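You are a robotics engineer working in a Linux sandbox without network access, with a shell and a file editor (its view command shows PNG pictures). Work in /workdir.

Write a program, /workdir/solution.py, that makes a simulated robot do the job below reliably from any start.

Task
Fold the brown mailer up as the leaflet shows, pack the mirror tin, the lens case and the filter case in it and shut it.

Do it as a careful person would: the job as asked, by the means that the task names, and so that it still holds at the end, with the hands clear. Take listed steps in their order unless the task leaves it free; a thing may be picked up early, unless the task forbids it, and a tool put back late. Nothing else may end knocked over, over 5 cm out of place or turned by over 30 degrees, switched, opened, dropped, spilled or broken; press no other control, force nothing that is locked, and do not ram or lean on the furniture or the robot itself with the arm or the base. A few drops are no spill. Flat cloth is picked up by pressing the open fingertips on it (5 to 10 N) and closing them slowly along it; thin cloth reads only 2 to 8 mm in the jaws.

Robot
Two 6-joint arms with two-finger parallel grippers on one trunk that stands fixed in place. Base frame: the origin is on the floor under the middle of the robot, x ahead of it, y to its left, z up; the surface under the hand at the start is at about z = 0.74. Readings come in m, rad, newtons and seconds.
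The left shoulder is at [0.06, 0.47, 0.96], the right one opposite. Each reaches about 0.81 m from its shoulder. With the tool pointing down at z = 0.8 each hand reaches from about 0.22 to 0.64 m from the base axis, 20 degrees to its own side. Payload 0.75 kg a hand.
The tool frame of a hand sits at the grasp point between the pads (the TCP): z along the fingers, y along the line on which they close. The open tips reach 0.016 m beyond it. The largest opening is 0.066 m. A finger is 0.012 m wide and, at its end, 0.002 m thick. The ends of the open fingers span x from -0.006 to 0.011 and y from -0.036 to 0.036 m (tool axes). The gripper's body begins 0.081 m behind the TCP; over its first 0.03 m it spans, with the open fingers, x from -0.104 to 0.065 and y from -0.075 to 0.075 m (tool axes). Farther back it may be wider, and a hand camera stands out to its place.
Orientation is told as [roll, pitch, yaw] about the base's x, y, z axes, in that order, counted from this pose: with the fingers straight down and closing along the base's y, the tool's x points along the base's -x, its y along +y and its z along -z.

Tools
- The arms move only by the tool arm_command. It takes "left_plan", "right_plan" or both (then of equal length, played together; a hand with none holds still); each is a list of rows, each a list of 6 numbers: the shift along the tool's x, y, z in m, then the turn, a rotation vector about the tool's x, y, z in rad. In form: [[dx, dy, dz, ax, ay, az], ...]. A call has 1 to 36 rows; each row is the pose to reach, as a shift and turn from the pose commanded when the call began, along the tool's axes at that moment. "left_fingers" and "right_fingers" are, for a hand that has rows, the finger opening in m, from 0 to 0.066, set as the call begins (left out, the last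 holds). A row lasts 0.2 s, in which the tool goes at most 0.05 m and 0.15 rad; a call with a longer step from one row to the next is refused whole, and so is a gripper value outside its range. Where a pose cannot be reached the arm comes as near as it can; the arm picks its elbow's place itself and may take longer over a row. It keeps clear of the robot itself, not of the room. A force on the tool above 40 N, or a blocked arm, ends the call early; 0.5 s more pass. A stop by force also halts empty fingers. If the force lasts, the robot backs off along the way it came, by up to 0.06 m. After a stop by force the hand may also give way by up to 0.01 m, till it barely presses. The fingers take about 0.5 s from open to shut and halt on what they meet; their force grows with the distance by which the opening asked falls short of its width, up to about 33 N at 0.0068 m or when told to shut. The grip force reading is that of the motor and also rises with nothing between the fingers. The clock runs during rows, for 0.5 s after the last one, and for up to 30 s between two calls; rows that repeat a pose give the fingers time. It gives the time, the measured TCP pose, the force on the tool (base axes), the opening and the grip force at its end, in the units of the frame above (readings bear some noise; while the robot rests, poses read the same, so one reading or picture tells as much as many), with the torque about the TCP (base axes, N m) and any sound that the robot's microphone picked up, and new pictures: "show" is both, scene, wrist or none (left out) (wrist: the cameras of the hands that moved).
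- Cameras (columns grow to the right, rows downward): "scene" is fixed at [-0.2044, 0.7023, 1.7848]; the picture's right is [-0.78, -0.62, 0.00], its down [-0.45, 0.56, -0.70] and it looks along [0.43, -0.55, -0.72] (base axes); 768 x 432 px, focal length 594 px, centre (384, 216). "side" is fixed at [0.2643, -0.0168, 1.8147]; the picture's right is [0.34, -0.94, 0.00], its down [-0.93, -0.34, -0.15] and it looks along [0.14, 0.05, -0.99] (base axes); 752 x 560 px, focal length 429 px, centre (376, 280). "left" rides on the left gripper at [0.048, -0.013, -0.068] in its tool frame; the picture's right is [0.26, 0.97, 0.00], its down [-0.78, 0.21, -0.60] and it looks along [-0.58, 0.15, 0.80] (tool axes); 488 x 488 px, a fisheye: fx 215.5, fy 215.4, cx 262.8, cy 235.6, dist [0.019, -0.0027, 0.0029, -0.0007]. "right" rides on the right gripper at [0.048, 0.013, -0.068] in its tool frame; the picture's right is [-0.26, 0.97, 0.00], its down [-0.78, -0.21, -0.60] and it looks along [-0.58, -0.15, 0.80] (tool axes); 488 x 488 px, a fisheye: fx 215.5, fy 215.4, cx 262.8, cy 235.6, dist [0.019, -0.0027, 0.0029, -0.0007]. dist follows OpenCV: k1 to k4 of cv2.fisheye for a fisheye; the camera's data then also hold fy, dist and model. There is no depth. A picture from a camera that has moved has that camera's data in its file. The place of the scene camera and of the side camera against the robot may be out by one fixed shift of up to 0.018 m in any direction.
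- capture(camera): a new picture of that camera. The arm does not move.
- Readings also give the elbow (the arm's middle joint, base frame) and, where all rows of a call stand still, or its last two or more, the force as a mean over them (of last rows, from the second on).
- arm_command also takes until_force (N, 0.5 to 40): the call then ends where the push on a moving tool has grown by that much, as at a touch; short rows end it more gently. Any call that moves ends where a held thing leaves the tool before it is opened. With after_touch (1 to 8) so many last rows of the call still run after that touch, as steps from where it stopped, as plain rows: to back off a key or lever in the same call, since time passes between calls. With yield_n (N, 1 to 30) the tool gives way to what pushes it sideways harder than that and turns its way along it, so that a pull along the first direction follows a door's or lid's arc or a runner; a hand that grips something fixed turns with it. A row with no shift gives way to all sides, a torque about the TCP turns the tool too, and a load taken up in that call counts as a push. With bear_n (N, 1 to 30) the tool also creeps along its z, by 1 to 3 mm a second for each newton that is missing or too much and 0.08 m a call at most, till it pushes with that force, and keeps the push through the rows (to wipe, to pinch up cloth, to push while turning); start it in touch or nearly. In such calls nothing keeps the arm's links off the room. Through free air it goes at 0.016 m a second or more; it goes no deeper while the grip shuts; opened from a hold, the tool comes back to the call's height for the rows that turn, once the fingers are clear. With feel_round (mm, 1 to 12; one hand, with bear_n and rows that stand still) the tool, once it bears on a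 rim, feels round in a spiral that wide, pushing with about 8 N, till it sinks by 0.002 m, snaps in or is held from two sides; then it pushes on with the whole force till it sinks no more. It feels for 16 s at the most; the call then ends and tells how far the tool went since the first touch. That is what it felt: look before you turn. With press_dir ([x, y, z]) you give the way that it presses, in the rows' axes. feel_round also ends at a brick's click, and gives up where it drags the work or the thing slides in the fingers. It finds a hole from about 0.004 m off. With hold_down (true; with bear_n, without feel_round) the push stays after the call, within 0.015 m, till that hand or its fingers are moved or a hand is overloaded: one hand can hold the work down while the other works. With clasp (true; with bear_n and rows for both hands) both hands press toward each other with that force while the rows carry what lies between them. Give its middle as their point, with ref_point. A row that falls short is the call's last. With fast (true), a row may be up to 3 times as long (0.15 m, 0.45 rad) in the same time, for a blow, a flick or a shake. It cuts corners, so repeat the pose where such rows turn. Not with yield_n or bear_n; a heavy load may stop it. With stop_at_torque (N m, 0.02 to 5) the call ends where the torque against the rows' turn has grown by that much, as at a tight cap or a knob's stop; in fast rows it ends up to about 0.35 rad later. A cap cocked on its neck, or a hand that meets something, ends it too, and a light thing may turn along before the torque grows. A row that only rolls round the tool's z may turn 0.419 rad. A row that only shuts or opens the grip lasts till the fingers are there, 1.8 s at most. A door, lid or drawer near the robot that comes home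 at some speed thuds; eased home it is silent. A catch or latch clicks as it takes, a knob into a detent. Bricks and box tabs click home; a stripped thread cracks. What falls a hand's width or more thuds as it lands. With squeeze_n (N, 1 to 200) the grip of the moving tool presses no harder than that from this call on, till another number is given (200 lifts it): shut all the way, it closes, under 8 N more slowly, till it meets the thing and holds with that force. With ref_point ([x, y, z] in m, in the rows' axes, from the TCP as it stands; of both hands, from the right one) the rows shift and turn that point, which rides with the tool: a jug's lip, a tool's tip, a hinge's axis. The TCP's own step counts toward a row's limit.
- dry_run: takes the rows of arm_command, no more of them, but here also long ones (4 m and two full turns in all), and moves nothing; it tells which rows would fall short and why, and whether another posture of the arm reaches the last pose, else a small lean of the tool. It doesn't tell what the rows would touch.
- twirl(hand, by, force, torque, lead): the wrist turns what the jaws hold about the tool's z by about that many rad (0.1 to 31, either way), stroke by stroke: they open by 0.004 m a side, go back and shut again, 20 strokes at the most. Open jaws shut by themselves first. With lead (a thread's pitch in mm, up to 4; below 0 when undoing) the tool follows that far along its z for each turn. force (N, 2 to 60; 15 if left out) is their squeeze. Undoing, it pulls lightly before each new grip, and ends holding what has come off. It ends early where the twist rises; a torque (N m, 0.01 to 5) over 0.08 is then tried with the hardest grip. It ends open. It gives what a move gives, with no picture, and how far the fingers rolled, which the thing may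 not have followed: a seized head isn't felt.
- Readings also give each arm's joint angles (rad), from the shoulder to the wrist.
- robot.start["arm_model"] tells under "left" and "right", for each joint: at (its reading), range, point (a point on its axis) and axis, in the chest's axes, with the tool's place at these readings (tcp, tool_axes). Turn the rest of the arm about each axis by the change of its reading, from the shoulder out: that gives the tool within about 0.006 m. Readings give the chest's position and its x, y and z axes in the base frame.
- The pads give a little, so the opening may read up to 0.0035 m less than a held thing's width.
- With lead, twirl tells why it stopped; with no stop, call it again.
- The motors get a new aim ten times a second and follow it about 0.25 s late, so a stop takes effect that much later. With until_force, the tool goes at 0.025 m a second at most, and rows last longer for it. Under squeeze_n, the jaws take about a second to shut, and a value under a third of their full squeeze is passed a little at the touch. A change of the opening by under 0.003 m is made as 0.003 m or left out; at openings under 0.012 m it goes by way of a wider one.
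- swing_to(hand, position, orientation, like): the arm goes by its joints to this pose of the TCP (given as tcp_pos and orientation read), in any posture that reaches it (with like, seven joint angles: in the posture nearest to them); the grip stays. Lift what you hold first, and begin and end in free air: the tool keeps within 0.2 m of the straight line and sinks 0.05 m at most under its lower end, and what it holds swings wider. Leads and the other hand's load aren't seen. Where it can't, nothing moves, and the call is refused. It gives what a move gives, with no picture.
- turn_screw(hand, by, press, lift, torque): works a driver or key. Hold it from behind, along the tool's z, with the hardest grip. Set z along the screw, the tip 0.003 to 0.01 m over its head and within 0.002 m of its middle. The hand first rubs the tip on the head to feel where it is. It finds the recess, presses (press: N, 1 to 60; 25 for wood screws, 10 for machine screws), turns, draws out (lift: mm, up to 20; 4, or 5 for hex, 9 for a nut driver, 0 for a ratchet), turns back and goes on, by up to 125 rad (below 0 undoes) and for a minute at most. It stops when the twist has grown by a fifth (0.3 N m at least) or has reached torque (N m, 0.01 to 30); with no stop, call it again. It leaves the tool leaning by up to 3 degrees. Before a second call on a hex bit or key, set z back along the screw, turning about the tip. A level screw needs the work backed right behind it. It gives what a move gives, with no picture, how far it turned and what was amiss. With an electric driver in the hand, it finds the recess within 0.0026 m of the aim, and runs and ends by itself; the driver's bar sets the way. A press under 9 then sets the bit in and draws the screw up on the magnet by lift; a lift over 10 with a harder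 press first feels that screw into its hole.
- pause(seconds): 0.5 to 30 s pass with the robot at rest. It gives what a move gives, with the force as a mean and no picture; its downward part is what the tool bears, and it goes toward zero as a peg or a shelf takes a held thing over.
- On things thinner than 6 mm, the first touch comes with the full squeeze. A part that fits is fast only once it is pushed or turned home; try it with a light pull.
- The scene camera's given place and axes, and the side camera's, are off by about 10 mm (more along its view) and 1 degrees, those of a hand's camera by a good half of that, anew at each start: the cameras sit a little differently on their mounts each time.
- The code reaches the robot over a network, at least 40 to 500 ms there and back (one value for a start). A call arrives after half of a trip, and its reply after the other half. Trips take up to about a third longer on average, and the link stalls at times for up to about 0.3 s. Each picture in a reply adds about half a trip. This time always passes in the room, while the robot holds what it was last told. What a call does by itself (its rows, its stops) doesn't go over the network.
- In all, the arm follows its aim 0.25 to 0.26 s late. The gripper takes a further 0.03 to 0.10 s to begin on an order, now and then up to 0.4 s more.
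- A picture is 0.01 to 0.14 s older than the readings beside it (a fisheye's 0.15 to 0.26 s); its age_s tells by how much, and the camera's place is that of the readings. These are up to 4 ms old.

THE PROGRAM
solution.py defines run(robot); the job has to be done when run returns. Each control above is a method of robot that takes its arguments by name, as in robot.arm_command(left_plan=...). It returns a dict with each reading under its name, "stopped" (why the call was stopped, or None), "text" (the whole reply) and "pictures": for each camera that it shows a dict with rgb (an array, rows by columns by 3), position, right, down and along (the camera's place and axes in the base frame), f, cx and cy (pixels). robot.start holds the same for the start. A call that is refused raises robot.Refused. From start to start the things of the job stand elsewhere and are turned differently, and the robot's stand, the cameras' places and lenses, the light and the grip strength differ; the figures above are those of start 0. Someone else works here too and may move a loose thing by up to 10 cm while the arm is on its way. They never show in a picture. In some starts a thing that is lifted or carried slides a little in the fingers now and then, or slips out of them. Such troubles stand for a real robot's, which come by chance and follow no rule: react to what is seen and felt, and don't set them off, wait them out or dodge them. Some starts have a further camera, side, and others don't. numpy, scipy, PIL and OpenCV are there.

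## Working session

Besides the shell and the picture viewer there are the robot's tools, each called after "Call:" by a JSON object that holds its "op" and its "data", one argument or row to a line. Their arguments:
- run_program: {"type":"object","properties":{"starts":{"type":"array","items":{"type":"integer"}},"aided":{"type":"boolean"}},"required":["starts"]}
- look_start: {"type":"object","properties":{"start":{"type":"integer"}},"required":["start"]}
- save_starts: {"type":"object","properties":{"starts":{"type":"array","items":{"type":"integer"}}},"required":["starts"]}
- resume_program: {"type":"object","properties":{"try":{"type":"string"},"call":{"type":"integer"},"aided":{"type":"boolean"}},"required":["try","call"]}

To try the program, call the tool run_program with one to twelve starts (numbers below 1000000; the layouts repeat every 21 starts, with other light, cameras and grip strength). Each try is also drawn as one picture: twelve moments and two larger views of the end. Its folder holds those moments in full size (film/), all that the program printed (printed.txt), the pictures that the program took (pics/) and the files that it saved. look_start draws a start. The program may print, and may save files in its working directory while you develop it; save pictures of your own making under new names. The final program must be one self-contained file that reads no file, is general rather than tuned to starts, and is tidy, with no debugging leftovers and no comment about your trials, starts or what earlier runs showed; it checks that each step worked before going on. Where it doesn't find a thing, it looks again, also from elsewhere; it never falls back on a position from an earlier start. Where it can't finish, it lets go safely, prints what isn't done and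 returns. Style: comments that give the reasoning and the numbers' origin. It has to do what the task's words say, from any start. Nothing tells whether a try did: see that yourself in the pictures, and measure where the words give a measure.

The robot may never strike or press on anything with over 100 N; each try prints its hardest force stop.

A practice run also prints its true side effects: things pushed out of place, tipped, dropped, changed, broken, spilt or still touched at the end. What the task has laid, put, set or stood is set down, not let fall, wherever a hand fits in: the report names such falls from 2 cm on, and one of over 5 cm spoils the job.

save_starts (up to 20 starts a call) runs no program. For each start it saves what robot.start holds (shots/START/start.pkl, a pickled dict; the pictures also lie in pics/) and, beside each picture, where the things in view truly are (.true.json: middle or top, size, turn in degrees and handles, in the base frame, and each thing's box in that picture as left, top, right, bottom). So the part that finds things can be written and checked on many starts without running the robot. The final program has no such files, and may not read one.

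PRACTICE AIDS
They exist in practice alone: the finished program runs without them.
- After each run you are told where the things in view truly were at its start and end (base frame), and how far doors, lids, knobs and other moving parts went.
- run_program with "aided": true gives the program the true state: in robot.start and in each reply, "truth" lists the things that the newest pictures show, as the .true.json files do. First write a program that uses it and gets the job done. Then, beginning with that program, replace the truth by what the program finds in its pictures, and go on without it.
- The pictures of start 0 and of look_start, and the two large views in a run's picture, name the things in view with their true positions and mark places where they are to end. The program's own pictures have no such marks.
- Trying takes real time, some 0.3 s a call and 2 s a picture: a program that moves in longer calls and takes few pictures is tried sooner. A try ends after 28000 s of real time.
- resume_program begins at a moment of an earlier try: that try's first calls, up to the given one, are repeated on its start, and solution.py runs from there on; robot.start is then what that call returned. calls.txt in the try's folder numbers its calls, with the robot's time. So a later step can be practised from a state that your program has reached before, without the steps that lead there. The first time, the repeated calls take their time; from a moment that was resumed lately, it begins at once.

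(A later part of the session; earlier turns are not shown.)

```bash
cd /workdir && cat src/e_fit.py src/f_move.py
```

```text
DARK = -.95         # the black fingers and arms are darker than this against the table
WARM = .18          # halfway between the table and the card


def find_edges(view, pixels, normals, reach, contrast):
    """The best edge along each normal, as its pixel and its strength. contrast rates the maps inside and outside."""
    steps = np.arange(-reach - 1.5, reach + 1.51, .5)
    profile = sample(view.maps, pixels[:, None] + steps[:, None] * normals[:, None])
    steps = steps[3:-3]
    strength = contrast(profile[:, :-6], profile[:, 6:]) * np.exp(-.5 * (steps / (1.5 * reach)) ** 2)
    k, i = np.clip(strength.argmax(1), 1, len(steps) - 2), np.arange(len(pixels))
    before, best, after = strength[i, k - 1], strength[i, k], strength[i, k + 1]
    offset = steps[k] + .5 * np.clip(.5 * (before - after) / (before - 2 * best + after - 1e-9), -1, 1)
    return pixels + offset[:, None] * normals, best


def image_normals(view, pose, points, along, out):
    pixels = view.project(points, pose)
    tangent = view.project(points + .1 * along, pose) - pixels
    normals = unit(tangent[:, ::-1] * [1, -1] + 1e-12)
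    return pixels, normals * np.sign(((view.project(points + .1 * out, pose) - pixels) * normals).sum(1))[:, None]


def track(match, spread, reaches):
    """Fits changes of known spread to edges that are searched anew over ever shorter reaches (px).

    match(x, reach) returns the function that gives the distances to the edges found. Gives the changes, their
    information matrix and the last distances.
    """
    x, steps = np.zeros(len(spread)), np.diag(spread) / 1000
    for reach in reaches:
        distances, scale = match(x, reach), max(.6, reach / 4)
        for _ in range(3):
            r = distances(x)
            J = np.column_stack([distances(x + step) - r for step in steps]) / np.diag(steps)
            weights = .25 / (scale ** 2 + r ** 2)       # neighbouring points err alike, so four count as one
            information = J.T @ (J * weights[:, None]) + np.diag(spread ** -2.)
            x = x - np.linalg.solve(information, J.T @ (weights * r) + x / spread ** 2)
    return x, information, distances(x)


def rim_points(frames, which):
    return np.einsum('nij,nj->ni', frames[0][RIM_PANEL[which]], RIM_POINT[which]) + frames[1][RIM_PANEL[which]]


def outline(view, pose, frames):
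    """The rim points at which the mailer ends against the background: their numbers, pixels and outward normals."""
    R, points = frames[0][RIM_PANEL], rim_points(frames, slice(None))
    rays = points - pose[0]
    out, face = np.einsum('nij,nj->ni', R, RIM_OUT), R[:, :, 2] * np.sign(RIM_POINT[:, 2:])
    which = np.flatnonzero((rays * out).sum(1) * (rays * face).sum(1) < 0)
    along = np.einsum('nij,nj->ni', R[which], RIM_ALONG[which])
    rays, aside = unit(rays[which]), unit(np.cross(rays[which], along))
    aside *= np.sign((aside * (out + face)[which]).sum(1))[:, None]
    free = np.ones(len(which), bool)
    for gap in (.02, .003):         # rad: about 4 px and 1 px
        free[free] = np.isinf(cast(frames, pose[0], (rays + gap * aside)[free]))
    return which[free], *image_normals(view, pose, points[which[free]], along[free], aside[free])


def card_contrast(inside, outside):
    lit = (outside[..., 2] > DARK) & (inside[..., 2] > DARK - .4) & (inside[..., 0] > WARM / 2)
    return np.where(lit, inside[..., 0] - outside[..., 0], 0)


def fit_mailer(views, state, loose, slop, reaches):
    """Fits the entries of the state named in loose (name: spread) and each camera's pose (slop: mm, degrees).

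    Gives the state, the cameras' poses and the share of the outline that lies on edges.
    """
    def unpack(x):
        poses = [(view.pose[0] + c[:3], rot(c[3:]) @ view.pose[1])
                 for view, c in zip(views, x[len(loose):].reshape(-1, 6))]
        return dict(state, **{name: state[name] + change for name, change in zip(loose, x)}), poses

    def match(x, reach):
        now, poses = unpack(x)
        frames, found = placed(now), []
        seen.clear()
        for view, pose in zip(views, poses):
            which, pixels, normals = outline(view, pose, frames)
            edges, strength = find_edges(view, pixels, normals, reach, card_contrast)
            good = strength > .1
            found.append((which[good], edges[good], normals[good]))
            seen.append(np.sum(sample(view.maps, (pixels + 2 * normals)[None])[..., 2] > DARK))

        def distances(x):
            now, poses = unpack(x)
            frames = placed(now)
            return np.concatenate([((view.project(rim_points(frames, which), pose) - edges) * normals).sum(1)
                                   for view, pose, (which, edges, normals) in zip(views, poses, found)])
        return distances

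    seen = []
    spread = A([*loose.values()] + ([slop[0]] * 3 + [np.radians(slop[1])] * 3) * len(views), float)
    x, _, distances = track(match, spread, reaches)
    return *unpack(x), np.sum(abs(distances) < 1.2) / max(sum(seen), 60)


def finger_edges(opening):
    """Points on the fingers' straight edges (tool axes), the edges' directions, and the way out of the finger."""
    points, along, out = [], [], []
    for side in (-1, 1):
        # The tip's end, the pad's far edge and the back's near edge, with y counted from the pad's tip.
        for a, b, stops in (((8.5, -.2, 16), (-1.2, -.2, 16), np.linspace(.25, .75, 6)),
                            ((-1.2, -.2, 16), (-17.2, 4.1, -30), np.linspace(.06, 1, 14)),
                            ((15.9, 17, -20), (8.5, 1.8, 16), np.linspace(.2, .92, 12))):
            a, b = ((A(end) + [0, opening / 2, 0]) * [1, side, 1] for end in (a, b))
            for u in stops:
                points.append(a + (b - a) * u)
                along.append(unit(b - a))
                out.append(side)
    return A(points), A(along), A(out)


def fit_mount(views):
    """Where the camera truly sits on its hand, from the fingers' outlines: the change and its information matrix."""
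    points, along, side = finger_edges(OPEN)

    def match(x, reach):
        found = []
        for view in views:
            pixels = view.project(points, view.mount(x))
            tangent = view.project(points + .1 * along, view.mount(x)) - pixels
            normals = unit(tangent[:, ::-1] * [-1, 1]) * side[:, None]
            edges, strength = find_edges(view, pixels, normals, reach, lambda inside, outside: np.where(
                inside[..., 2] < DARK / 2, np.exp(outside[..., 2]) - np.exp(inside[..., 2]), 0))
            found.append((edges, normals * (strength > .2)[:, None] / np.sqrt(len(views))))
        return lambda x: np.concatenate([((view.project(points, view.mount(x)) - edges) * normals).sum(1)
                                         for view, (edges, normals) in zip(views, found)])

    return track(match, A([5.] * 3 + [.007] * 3), (35, 30, 20, 12, 8, 5, 3, 3))[:2]


def calibrate(arms, mounts, sightings, places):
    """Finds the joints' offsets, the cameras' mounts and the blank's places that explain all sightings together.

    A sighting is (view, number of the blank's place, the camera's pose in the blank's frame). Gives the places and
    each sighting's miss in mm.
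    """
    def misses(x):
        out = []
        for view, number, (p_seen, R_seen) in sightings:
            own, (px, py, yaw) = x[12 * HANDS.index(view.arm.hand):][:12], x[24 + 3 * number:][:3]
            p, R = view.seat(own[:6], own[6:])
            R_blank = R @ R_seen.T
            out.append(np.r_[p - R_blank @ p_seen - [px, py, TABLE], rot_vector(R_blank @ rot_z(-yaw)) * 250])
        return A(out)

    def residuals(x):
        # The offsets' spread is the told 2 to 6 degrees of the hand, most of which lies in the light wrist.
        priors = [np.r_[own[:6] / A([.015, .015, .015, .04, .04, .04]),
                        np.linalg.cholesky(mounts[hand][1]).T @ (own[6:] - mounts[hand][0])]
                  for hand, own in zip(HANDS, x[:24].reshape(2, 12))]
        return np.concatenate([misses(x).ravel(), *priors, (x[24:] - np.ravel(places)) / 100])

    start = np.concatenate([np.r_[arms[hand].offsets, arms[hand].mount] for hand in HANDS] + [np.ravel(places)])
    x = least_squares(residuals, start, x_scale='jac', loss='soft_l1', f_scale=2).x
    for hand, own in zip(HANDS, x[:24].reshape(2, 12)):
        arms[hand].offsets, arms[hand].mount = own[:6], own[6:]
    return x[24:].reshape(-1, 3), np.linalg.norm(misses(x), axis=1)


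class Plan:
    """The table from above, put together from views."""
    X, Y = (60, 820), (-620, 720)

    def __init__(self, views, step, height):
        self.step, self.points = step, grid(self.X, self.Y, step, TABLE + height)
        self.layers = A([sample(view.maps, view.project(self.points)) for view in views])
        # The view that spends most pixels on a cell counts by far the most. Those by a finger are of no sure colour.
        rays = A([view.pose[0] - self.points for view in views])
        self.weights = (1e5 * rays[..., 2] / np.linalg.norm(rays, axis=-1) ** 3) ** 2 * A(
            [cv2.erode((layer[..., 2] > DARK).astype(np.uint8), np.ones((3, 3))) for layer in self.layers])

    def mean(self, feature):
        """A feature of the colours, over the views that see each cell; 0 where none does."""
        return ((feature(*np.moveaxis(self.layers, -1, 0)) * self.weights).sum(0)
                / (self.weights.sum(0) + 1e-12)).astype(np.float32)

    def cell(self, points):
        """Column and row."""
        return (points[..., 1::-1] - [self.Y[0], self.X[0]]) / self.step

    def best(self, scores):
        """The best of {turn: map of scores}, as x, y, turn, score."""
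        turn = max(scores, key=lambda turn: scores[turn].max())
        i = np.unravel_index(scores[turn].argmax(), scores[turn].shape)
        return *self.points[i][:2], turn, scores[turn][i]


def find_blank(views):
    """The flat blank at any place and turn, or None."""
    plan = Plan(views, 5, CARD)
    card = plan.mean(lambda warm, rosy, light: np.clip((warm - WARM) / .1, -1, 1))
    scores = {}
    for yaw in range(-180, 180, 4):
        shape = footprint(flat_mailer(0, 0, yaw), lambda p: p[:, 1::-1] / plan.step + 56, (113, 113))
        scores[yaw] = cv2.filter2D(card, -1, shape / shape.sum(), borderType=cv2.BORDER_CONSTANT)
    x, y, yaw, score = plan.best(scores)
    return flat_mailer(x, y, yaw) if score > .45 else None


# Length, width, whether round, the height at which its colour shows, and that colour as a number from 0 to 1.
# The cases are coloured all over; the tin's bright side mirrors the table, so only its grey top stands out.
THINGS = {
    'lens case': (46, 46, False, 8, lambda warm, rosy, light: np.clip((-warm - .35) / .4, 0, 1)),
    'filter case': (58, 40, False, 8, lambda warm, rosy, light: np.clip((rosy - .3) / .3, 0, 1)),
    'mirror tin': (50, 50, True, 16, lambda warm, rosy, light: np.clip(-warm / .14, 0, 1) * (abs(rosy) < .25))}
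THING_HEIGHT = 16.


def find_thing(name, views, near=None, within=150.):
    """x, y and the direction of the thing's length, or None."""
    length, width, disc, height, colour = THINGS[name]
    plan = Plan(views, 2, height)
    own, foreign = plan.mean(colour), 1 - plan.mean(lambda *c: 1 - colour(*c))
    cases = plan.mean(lambda *c: THINGS['lens case'][4](*c) + THINGS['filter case'][4](*c))
    # Its colour has to end at its edge. A case has a white label, and the tin is not to be taken for that.
    u, v = np.moveaxis(grid((-50, 51), (-50, 51), plan.step, 0)[..., :2], -1, 0)
    away = np.linalg.norm(plan.points[..., :2] - near[:2], axis=2) > within if near is not None else (
        (plan.points[..., 0] < 190) | (plan.points[..., 0] > 680) | (plan.points[..., 1] < -520))
    scores = {}
    for turn in [0] if disc else range(0, 90 if length == width else 180, 3):
        c, s = cs(turn)
        edge = np.hypot(u, v) - length / 2 if disc else np.maximum(abs(u * c + v * s) - length / 2,
                                                                   abs(v * c - u * s) - width / 2)
        body = np.clip(.5 - edge / 2, 0, 1) * (edge > (-99 if disc else -7))
        ring, label = np.clip(.5 + edge / 2, 0, 1) * (edge < 12), 1. * (edge < (0 if disc else -14))
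        scores[turn] = (cv2.filter2D(own, -1, body / body.sum()) - cv2.filter2D(foreign, -1, ring / ring.sum())
                        - cv2.filter2D(cases, -1, label / label.sum()) * (4 if disc else .5)) * ~away
    x, y, turn, score = plan.best(scores)
    find_thing.score = score
    return A([x, y, turn]) if score > .25 else None
# ------------------------------------------------------------------------------------------------ dragging, carrying

def spot(x, y, yaw=-90.):
    """A place on the table; at a yaw of -90 the lid points away from the robot."""
    return dict(x=x, y=y, yaw=yaw)


STAND = 180.        # the plate of the robot's stand ends here, a hand's height over the table
MIDDLE, SWEEP = A([0, 35]), 232.        # the flat blank's middle, and how far its corners lie from there
# The fingertips drag by small panels: a large one rubs on the table at its far corners, and the pad would slip first.
HANDLES = both_halves([(30, -85), (113, -76), (185, 0), (125, 0), (113, 76), (104, 165), (40, 230)])


def on_table(place, point):
    return A([place['x'], place['y']]) + rot_z(place['yaw'])[:2, :2] @ point


def pivot(place):
    return on_table(place, MIDDLE)


def about(middle, yaw):
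    return spot(*on_table(spot(*middle, yaw), -MIDDLE), wrap(yaw))


def drag(rig, mailer, goal, handles):
    """Each hand presses on a panel that lies flat, and together they slide and turn the mailer to the goal."""
    middles = np.linspace(pivot(mailer), pivot(goal), 7)
    yaws = mailer['yaw'] + np.linspace(0, wrap(goal['yaw'] - mailer['yaw']), 7)
    paths = [A([on_table(about(*place), handle) for place in zip(middles, yaws)]) for handle in handles]

    def stroke(hand, path, R):
        frames = [Side(rig, hand, spot(*p)) for p in path]
        # The card's friction on the table, about 0.45, would else lift a hand that pulls toward its shoulder.
        way = np.c_[np.gradient(path, axis=0), np.zeros(len(path))]
        pushes = 8 * (.45 * way / (np.linalg.norm(way, axis=1, keepdims=True) + 1) - UP)
        first, last = ([frame.tip([0, 0, z], R) for z in (70, 16, 5)] for frame in (frames[0], frames[-1]))
        pressed = [(*frame.tip([0, 0, 5], R)[:2], push) for frame, push in zip(frames, pushes)]
        return first + [(*first[-1][:2], -8 * UP)] * 2 + pressed + pressed[-1:] + last[::-1]

    plans = {}
    for hand in HANDS:
        def fault(path):
            """Best is a panel far out on the hand's own side that stays clear of the table's near edge."""
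            return (MIRROR[hand] * (path - middles)[:, 1]).max() + 3 * max(0, 285 - path[:, 0].min())

        options = (stroke(hand, path, aim(azimuth, slope)) for path in sorted(paths, key=fault)[:len(paths) // 4 + 1]
                   for slope in (56, 72, 46) for azimuth in (0, 15, -60))
        plans[hand] = next((plan for plan in options if feasible(hand, plan)), None)
        if plans[hand] is None:
            raise Trouble('the mailer lies out of reach')
    rig.move({hand: plans[hand][0] for hand in HANDS}, dict.fromkeys(HANDS, 0), travel=True)
    rig.move({hand: plans[hand][1:] for hand in HANDS}, step=15)


class Grip:
    """A way to hold a thing across its width: the wrist leans back along it, and the fingers sit behind its middle."""
    HEIGHT = 5.     # of the fingertips over the thing's foot

    def __init__(self, name, lean=0., behind=0.):
        self.name, self.R, self.behind = name, rot_x(lean) @ aim(0, 90, -90), behind
        self.width = THINGS[name][1]

    def pose(self, side, x, y, z):
        """The waypoint that puts the middle of the thing's foot there, its length along y."""
        return side.tip([x, y - self.behind, z + self.HEIGHT], self.R)

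    def frames(self, rig, hand, thing):
        """The frames on the thing in which this grip can be reached, the one that strains the wrist least first."""
        length, width, disc = THINGS[self.name][:3]
        frames = [Side(rig, hand, spot(*thing[:2], thing[2] - 90 + turn))
                  for turn in range(0, 360, 15 if disc else 90 if length == width else 180)]
        frames = [frame for frame in frames if feasible(hand, [self.pose(frame, 0, 0, z) for z in (0, 50, 110)])]

        def strain(frame):
            p, R, _ = self.pose(frame, 0, 0, 0)
            q, rail = inverse(hand, p, R), p[0] - 90 * R[0, 2] - 75 * abs(R[0, 1]) - 32 * abs(R[0, 0])
            return abs(q[3]) + abs(q[4] - 1.3) + .3 * abs(q[5]) + max(0, STAND + 15 - rail) / 5
        return sorted(frames, key=strain)

    def holds(self, side):
        """The pads give by up to 3.5 mm; a thing that is caught askew reads wider."""
        return -5 < side.rig.opening(side.hand) - self.width < 3
```

```bash
cd /workdir && cat src/g_fold.py
```

```text
# ----------------------------------------------------------------------------------------------------------- folding
#
# A crease resists with about 1 N m for each metre, and springs back by about half: folded to 50 degrees it rests near
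# 15, from 100 near 50, from 170 near 90. Held for ten seconds it rests some 10 degrees farther. So each panel is
# folded well past square. The pads do not slide on card, so a fingertip keeps to its panel's own arc.
# In each step F is the hand that folds and G the hand that holds the mailer down.

EAR_DONE = 70


@contextmanager
def holding_flat(G, x, y, R, force, fingers, height):
    """Bears on flat card meanwhile. The hand comes and goes a little from the front, past the upright lid."""
    over, near, on = G.tip([x, y - 16, height], R), G.tip([x, y, 16], R), G.tip([x, y, 5], R)
    G.go(over, fingers, travel=True)
    G.go([near, on, G.tip([x, y, 5], R, 0, -force * UP)], step=15)
    yield
    G.go([on, near, over], step=30)


def crease_by_edge(F, crease, y, reach, angle):
    """Raises a flap that lies flat by friction: the outer pad presses on its free edge and takes it along its arc.

    A fingertip is too blunt to get under 3 mm card, but it does get under the flap as this leaves it.
    """
    R, out, foot = aim(0, 85, 90), A([1., 0, 0]), A([crease, y, 0.])

    def at(p, push=(0, 0, 0)):
        return F.tip(foot + p, R, -OPEN / 2, push)

    F.go(at(out * (reach + 9) + 90 * UP), OPEN, travel=True)
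    F.go(at(out * (reach + 9) + 10 * UP), step=30)
    plan = [at(out * (reach + 9), -2.5 * UP)] * 2 + [at(out * reach, -2.5 * UP - 3 * out)]
    plan += [at(out * reach, -2.5 * UP - 8 * out)] * 2 + [at(out * reach, -8 * out)]
    for c, s in map(cs, np.arange(5, angle + 1, 5)):
        plan.append(at(out * (reach * c + CARD / 2 * s) + UP * reach * s, -8 * (out * c + UP * s)))
    F.go(plan, step=6, hold=8)
    F.go([at(out * (reach + 12) + 45 * UP), at(out * (reach + 25) + 80 * UP)])


def wall_point(side, x, angle, r, behind):
    """A point r from the crease of the front (side -1) or back wall (+1), so far behind its middle plane."""
    c, s = cs(angle)
    return A([x, side * (HALF_WIDTH + r * c + behind * s), CARD / 2 + r * s - behind * c])


def crease_wing(F, G, mailer):
    """A lid wing is the way in under the lid, by which the back wall is raised."""
    with holding_flat(G, 40, 172, aim(10, 62), 18, 0, 90):
        crease_by_edge(F, WING_CREASE, 172, WING, 50)


# The back wall's angle, and for the finger under the lid: its x, its slope, the hand's turn about the crease and the
# wrist's rise. The hand flattens as it gets room, lags in its turn to spare the wrist, and rises to clear the table.
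LIFT = A([(0, 94, 29, 0, 0), (7, 92, 28, 6, 0), (14, 86, 24, 11, 0), (22, 78, 18, 18, 0), (35, 72, 10, 28, 0),
          (70, 72, 6, 56, 0), (90, 72, 0, 75, 0), (110, 72, -8, 83, 5), (130, 72, -14, 86, 12), (155, 72, -24, 86, 21)])


def under_lid(F, angle, r, force=0.):
    x, slope, turn, lift = (np.interp(angle, LIFT[:, 0], LIFT[:, i]) for i in (1, 2, 3, 4))
    c, s = cs(angle)
    return F.tip(wall_point(1, x, angle, r, 0), rot_y(-lift) @ rot_x(turn) @ aim(0, slope, 90), -OPEN / 2,
                 force * A([0, -s, c]))


def lift_back(F, G, mailer):
    """While the pull is upward the base itself has to be held; the holder comes from the front to clear the lid."""
    with holding_flat(G, 35, 0, aim(-72, 50), 16, OPEN, 60):
        if mailer['back'] < 12:
            chisel = aim(0, 29, 90)
            F.go(F.tip([145, 170, 70], chisel, -OPEN / 2), OPEN, travel=True)
            F.go(F.tip([145, 170, 12], chisel, -OPEN / 2))
            F.go([F.tip([x, y, z], chisel, -OPEN / 2) for x, y, z in ((140, 168, 2), (120, 168, 1), (94, 166, 2))], step=8)
        else:
            F.go([backed(under_lid(F, mailer['back'] - 8, 115), 70, up) for up in (40, 0)], OPEN, travel=True)
            F.go(under_lid(F, mailer['back'] - 8, 115))
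        F.go([under_lid(F, angle, 115, 1.5) for angle in (7, 14, 22, 35, 50, 65, 80, 93) if angle > mailer['back']], step=10)
        F.go([under_lid(F, angle, 115) for angle in (80, 65, 50, 34)], step=15)
        F.go([backed(under_lid(F, 34, 115), 80), backed(under_lid(F, 34, 115), 90, 60)], step=30)


def fold_back(F, G, mailer):
    """The lid now comes down over the base, so the holder stands aside, on the side wall's crease."""
    start, r = min(mailer['back'], 85), 100
    with holding_flat(G, 147, 10, aim(0, 55), 24, OPEN, 55):
        F.go([backed(under_lid(F, start - 12, r), 90, up) for up in (50, 0)], OPEN, travel=True)
        F.go(under_lid(F, start - 12, r))
        # Past about 150 degrees the ears bear on the side walls and stop it.
        F.go([under_lid(F, angle, r, 2) for angle in (50, 65, 80, 95, 110, 122, 134, 144, 152) if angle > start], step=12)
        F.rig.call('pause', seconds=15)
        F.go([under_lid(F, angle, r) for angle in (135, 120, 105, 90, 75, 68)], step=15)
        F.go(backed(under_lid(F, 68, r), 95))


def crease_front(F, G, mailer):
    """One fingertip stands on the base by the crease, the other grips the front wall's edge, and the hand tips over."""
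    def stand(z, tilt, force=0., inside=4., half=OPEN / 2):
        return F.tip([22, inside - HALF_WIDTH, z], rot_x(tilt) @ aim(0, 90), -half, -force * UP)

    F.go(stand(100, 2), OPEN, travel=True)
    F.go(stand(12, 2), step=30)
    F.go([stand(3, 2), stand(3, 2, 20)], step=5, hold=1)
    F.go(stand(3, 2, 20), WALL - 4, hold=5, squeeze_n=15)
    half = F.rig.opening(F.hand) / 2
    F.go(stand(3, -32, 20, 4 - OPEN / 2 + half, half), turn=3.5, hold=6)
    F.go(stand(3, -10, 10, 4 - OPEN / 2 + half, half), turn=6)
    F.go([stand(3, -10), stand(3, -10), stand(70, -10)], OPEN, squeeze_n=200)


def behind_front(F, x, opening, angle, force=0., out=0.):
    """Up to 85 degrees the front pad carries the wall's edge; from there its tip pushes on the wall's face."""
    c, s = cs(angle)
    R = rot_x(np.interp(angle, (30, 80, 100, 170), (15, 12, 12, 25))) @ aim(0, 78)
    under = np.interp(angle, (12, 45), (10, 8))
    if angle <= 85:
        p = A([x, -HALF_WIDTH - WALL * c - CARD / 2 * s - out + under * .22, WALL * s - under])
    else:
        p = wall_point(-1, x, angle, 48, CARD / 2) + [0, -out, 1.3]
    push = np.interp(angle, (12, 40), (0, 1)) * A([0, s, c]) + np.interp(angle, (45, 80), (1.7, 0)) * A([0, c, -s])
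    return F.tip(p, R, opening / 2, force * push)


def lift_front(F, G, mailer):
    at, start = partial(behind_front, F, 35, OPEN), max(12, mailer['front'] - 3)
    with holding_flat(G, 60, -15, aim(0, 58), 22, 0, 110):
        F.go(backed(at(start, out=9), 0, 70), OPEN, travel=True)
        F.go(at(start, out=9), step=15)
        F.go([at(angle, 3) for angle in (start, start, 20, 28, 36, 45, 55, 65, 75, 85, 97) if angle >= start], step=8)
        F.go([at(85), at(65), at(45, out=8), backed(at(45, out=8), 0, 50)], step=15)


def fold_front(F, G, mailer):
    """The wall now comes down over the base, so the holder stands aside, and the push is as near it as can be."""
    at, start = partial(behind_front, F, -30, 24), min(mailer['front'], 85)
    with holding_flat(G, 149, 0, aim(0, 52), 27, OPEN, 100):
        F.go([F.tip([60, -75, 110], aim(0, 70)), backed(at(start, out=8), 0, 40)], 24, travel=True)
        F.go(at(start, out=8))
        F.go([at(angle, 3) for angle in (38, 50, 62, 74, 85, 95, 105, 115, 130, 142, 155, 165) if angle > start], step=8)
        F.rig.call('pause', seconds=15)
        F.go([at(angle) for angle in (150, 135, 120, 100)] + [at(100, out=16), backed(at(100, out=20), 0, 60)], step=12)


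def swing_flap(F, at, pinch, start):
    """Folds an ear or a wing: one finger takes it round, then both pinch it flat on its panel.

    at(angle, opening, force) is the waypoint with the leading fingertip on the flap, pinch the one about the panel.
    From 110 degrees on the other finger backs the panel, which the flap would else push out of square.
    """
    F.go(backed(at(start - 14, 54), 60, 20), 54, travel=True)
    F.go(at(start - 14, 54))
    F.go([at(angle, 54, 1.5) for angle in (10, 30, 50, 70, 90, 108) if angle > start], step=10)
    for angle, opening in ((115, 35), (135, 28), (152, 20)):
        F.go(at(angle, opening, 1.5), opening, step=5)
    F.go(pinch, 2, step=7, hold=12, squeeze_n=15)
    F.go([pinch, pinch, at(130, 54), at(110, 54), at(90, 54), backed(at(80, 54), 60)], 54, step=12, squeeze_n=200)


def finger_gap(angle):
    """From a flap's middle plane to the fingertip: at first the pad's length meets the flap's edge, then the tip."""
    return np.interp(angle, (-30, 25, 60, 130, 170), (14, 5, 2, 1.5, 1.5))


def fold_ear(F, side, wall, start):
    # The hand lies flat under the lid's wing for the back ear; for the front ear its wrist needs it steeper.
    height, R = (35, aim(0, 26)) if side > 0 else (23, aim(5, 46))
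    foot = A([0, side * HALF_WIDTH, CARD / 2])

    def at(angle, opening, force=0.):
        c, s = cs(angle)
        gap = finger_gap(angle) + (side < 0) * np.interp(angle, (0, 40, 90, 150), (1, 4, 1, 0))
        lean = rot_x(side * (np.interp(angle, (60, 110), (wall, 85)) - 90))
        return F.tip(foot + lean @ [EAR_CREASE + 33 * c + gap * s, side * (gap * c - 33 * s), height],
                     lean @ R if side > 0 else R, side * opening / 2, force * A([-s, -side * c, 0]))

    swing_flap(F, at, F.tip(foot + [63, -side * CARD / 2, height], R), start)


def fold_ears(F, G, mailer):
    # An ear jams on the side wall if its own wall leans in past square. The holder prevents that: the back of its
    # half open finger stops the front wall, the end of its rail stops the lid.
    with holding_flat(G, 22, -13, aim(0, 58), 16, 30, 110):
        for side, wall in ((-1, 'front'), (1, 'back')):
            angle = mailer[f'{F.hand} {wall} ear']
            if angle < EAR_DONE:
                fold_ear(F, side, np.clip(mailer[wall], 70, 86), angle)


def grip_front(G, x, wall, force):
    """Pinches the front wall, sets it square and bears down on it."""
    def at(z, y=-HALF_WIDTH, force=0.):
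        return G.tip([x + (z - 42) * .3, y, z], aim(0, 60), 0, -force * UP)

    y = wall_point(-1, 0, wall, 42, 0)[1]
    G.go([G.tip([170, -80, 110], aim(0, 60)), at(76, -80)], 30, travel=True)
    G.go([at(70, y), at(42, y)])
    G.go(at(42), 0, hold=4, squeeze_n=200)
    G.go(at(42, force=force), hold=1)


def leave_front(G):
    goal = G.rig.arms[G.hand].goal
    G.go(goal, hold=1)
    G.go(goal, 30, hold=2)
    G.go([(goal[0] + G.axes @ shift, goal[1]) for shift in ([9, 0, 30], [10, -30, 33])]
         + [G.tip([170, -75, 110], aim(0, 60))], step=30)


def crease_side(F, G, mailer):
    grip_front(G, 50, mailer['front'], 16)
    crease_by_edge(F, HALF_LENGTH + OUTER + TOP, -25, INNER, 55)
    leave_front(G)


def roll_side(F, G, mailer):
    """Stands the outer wall up, rolls the inner wall over the ears and clicks its tab into the base."""
    def on_inner(outer, top, inner, r, slope, opening=0., force=0., down=0.):
        """The leading fingertip on the inner wall, r from its crease, for these angles of the three creases."""
        total = outer + top + inner
        x, z = (A([HALF_LENGTH, CARD / 2]) + OUTER * A(cs(outer)) + TOP * A(cs(outer + top)) + r * A(cs(total))
                + np.interp(total, (13, 75, 130, 170), (7, 3.7, 3.7, 1.5)) * A(cs(total - 90)))
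        c, s = cs(total + 90)
        tilt = np.interp(outer + top, (0, 60, 80, 95), (0, 12, 12, 25))     # to the front, to clear the upright lid
        return F.tip([x, -12, z], rot_x(tilt) @ aim(0, slope, 90), opening / 2, force * A([c, 0, s]) - down * UP)

    grip_front(G, 50, mailer['front'], 16)
    if mailer[F.hand + ' outer'] < 25:
        # A first pass far out on the inner wall lifts the whole side, so that it rests half way up.
        R = aim(0, 50, 90)
        F.go(F.tip([223, -15, 75], R), 0, travel=True)
        F.go([F.tip([223, -15, 10], R), F.tip([223, -15, 2.5], R)])
        F.go([F.tip([209, -15, 2.5], R), F.tip([204, -15, 14], R, 0, [-2, 0, 1]), on_inner(0, 7, 38, 45, 50, 0, 2)], step=6)
        F.go([on_inner(outer, 7, inner, 45, slope, 0, 2) for outer, inner, slope in (
            (8, 36, 50), (16, 32, 50), (26, 28, 50), (36, 26, 50), (47, 25, 55), (58, 25, 62), (70, 25, 72),
            (82, 25, 76), (92, 25, 78))], step=12)
        F.go([on_inner(outer, 3, 15, 45, slope) for outer, slope in ((75, 68), (55, 52), (30, 42))], step=25)
    else:
        F.go(backed(on_inner(30, 3, 15, 45, 42), 40, 40), 0, travel=True)
        F.go(on_inner(30, 3, 15, 45, 42))
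    # The second pass pushes close to the narrow top strip, so that this is folded too and not only the inner wall.
    F.go(on_inner(30, 3, 15, 17, 40, 40), 40)
    F.go([on_inner(outer, 5, 20, 17, slope, 40, 1.5) for outer, slope in ((45, 43), (60, 53), (75, 68), (91, 80))], step=8)
    F.go([on_inner(91, top, inner, 18, slope, 40, 2, 2) for top, inner, slope in ((35, 28, 85), (60, 34, 88), (85, 42, 90))],
         step=5)
    # With the other finger behind the outer wall, the hand wipes the inner wall down and pinches it home at its foot.
    R = rot_x(23) @ aim(0, 90, 90)
    for z, opening in ((36, 36), (24, 34), (13, 32)):
        F.go(F.tip([83 + (36 - z) / 23, -8, z], R), opening, step=5)
    F.go(F.tip([90, -8, 12], R), 0, step=2, hold=5, squeeze_n=14)
    leave_front(G)

    def rolled(angle, force=0.):
        return F.tip(A([93., -8, 53]) + rot_y(-angle) @ [-3, 0, -4], rot_y(-angle) @ R, 0, -force * UP)

    # The tab now stands over its slot. Gripped at the top and rolled inward, the inner wall sinks till it clicks.
    F.go(F.tip([87, -8, 13], R), 20, hold=2, squeeze_n=200)
    F.go(F.tip([88, -8, 49], R), step=8, hold=1)
    F.go(rolled(0), 0, hold=8, squeeze_n=17)
    clicks = F.rig.clicks
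    for angle in (8, 14, 20, 26, 32):
        F.go(rolled(angle, 6), turn=2.3, hold=1)
        if F.rig.clicks > clicks:
            break
    F.go(rolled(angle), 34, hold=3, squeeze_n=200)
    F.go([rolled(10), F.tip([90, -25, 95], R), F.tip([170, -25, 110], R)])


def lid_point(x, lid, s, inside=0.):
    """A point s along the lid from its crease and so far off its inner face; lid is 0 upright and 90 shut."""
    c, n = cs(lid)
    return A([x, HALF_WIDTH - s * n - inside * c, CARD / 2 + WALL + s * c - inside * n])


def tuck_point(x, lid, tuck, r, inside=0.):
    c, n = cs(lid + tuck)
    return lid_point(x, lid, LID) + [0, -r * n - inside * c, r * c - inside * n]


def fold_wing(F, G, mailer):
    lid = np.clip(mailer['lid'] + mailer['back'] - 90, -10, 10)
    R = rot_x(lid) @ aim(0, 15)

    def at(angle, opening, force=0.):
        (c, s), gap = cs(angle), finger_gap(angle)
        return F.tip(lid_point(WING_CREASE + 33 * c + gap * s, lid, 48, 33 * s - gap * c), R, opening / 2,
                     force * A([-s, -c, 0]))

    grip_front(G, -35, mailer['front'], 18)     # across the middle, near the push, or the mailer would spin
    swing_flap(F, at, F.tip(lid_point(55, lid, 48, CARD / 2), R), mailer[F.hand + ' wing'] - 6)
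    leave_front(G)


def press_side(G):
    """Bears on a side wall's top strip from outside, low, which leaves the lid its way."""
    def at(x, z, force=0.):
        return G.tip([x, -12, z], aim(3, 24), 0, -force * UP)

    G.go(at(140, 100), 0, travel=True)
    G.go([at(88.5, 74), at(88.5, 65.5), at(88.5, 65.5, 20)], step=12, hold=1)


def leave_side(G):
    G.go([G.tip(p, aim(3, 24)) for p in ([88.5, -12, 66], [96, -12, 78], [170, -20, 100])])


def fold_tuck(F, G, mailer):
    """A push would only tip the lid, whose crease is as soft. So the flap is gripped from the side and twisted."""
    lid, start = np.clip(mailer['lid'] + mailer['back'] - 90, -10, 15), mailer['tuck']

    def at(angle, x=62):
        return F.tip(tuck_point(x, lid, angle, 35), rot_x(lid + angle) @ aim(0, 12, 180))

    press_side(G)
    F.go(at(start, 160), 40, travel=True)
    F.go(at(start))
    F.go(at(start), 0, hold=4, squeeze_n=200)
    F.go([at(angle) for angle in np.linspace(start, 108, 11)], hold=10)
    F.go([at(angle) for angle in (90, 75, 62, 54)])
    F.go(at(54), 24, hold=2)
    F.go(at(54, 160))
    leave_side(G)


def shut_lid(F, G, mailer):
    """The front finger brings the lid down by its flap and curls that in; the rear finger then presses the lid home."""
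    def on_flap(lid, tuck, force=0., drag=0., gap=3.):
        c, n = cs(lid + tuck)
        R = rot_x(np.interp(lid + tuck, (130, 182), (0, 22))) @ aim(0, 66)
        return F.tip(tuck_point(-20, lid, tuck, 32, -gap), R, 23, force * A([0, -c, -n]) + drag * A([0, -n, c]))

    def on_lid(lid, force=0.):
        R = rot_x(np.interp(lid, (66, 80), (22, 0))) @ aim(0, 66)
        return F.tip(lid_point(-20, lid, 62, -3), R, -30, -force * UP)

    lid, tuck = mailer['lid'] + mailer['back'] - 90, mailer['tuck']
    press_side(G)
    F.go([F.tip([170, 10, 215], aim(0, 66)), on_flap(lid, tuck - 39, gap=12)], 46, travel=True)
    # The flap's tip reaches the front wall's top with the lid at 60 degrees; from 105 degrees on it passes inside.
    path = [(0, 68, 1.5, 0), (3, 84, 3, 0), (14, 88, 3, .5), (25, 90, 3, .5), (35, 92, 3, .8), (45, 95, 3.5, .8),
            (47, 108, 4.5, 1), (49, 121, 5, 2), (55, 121, 5, 2), (60, 121, 5, 2), (67, 118, 4.5, 2)]
    F.go([on_flap(lid, tuck)] + [on_flap(max(point[0], lid), *point[1:]) for point in path if point[1] > tuck], step=8)
    F.go(on_lid(69, 3), 60, hold=2)
    leave_side(G)
    F.go([on_lid(*point) for point in ((75, 4), (82, 4), (88, 5), (90, 8))], step=6, hold=8)
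    F.go([on_lid(90), F.tip([25, -40, 130], aim(0, 66))])
```

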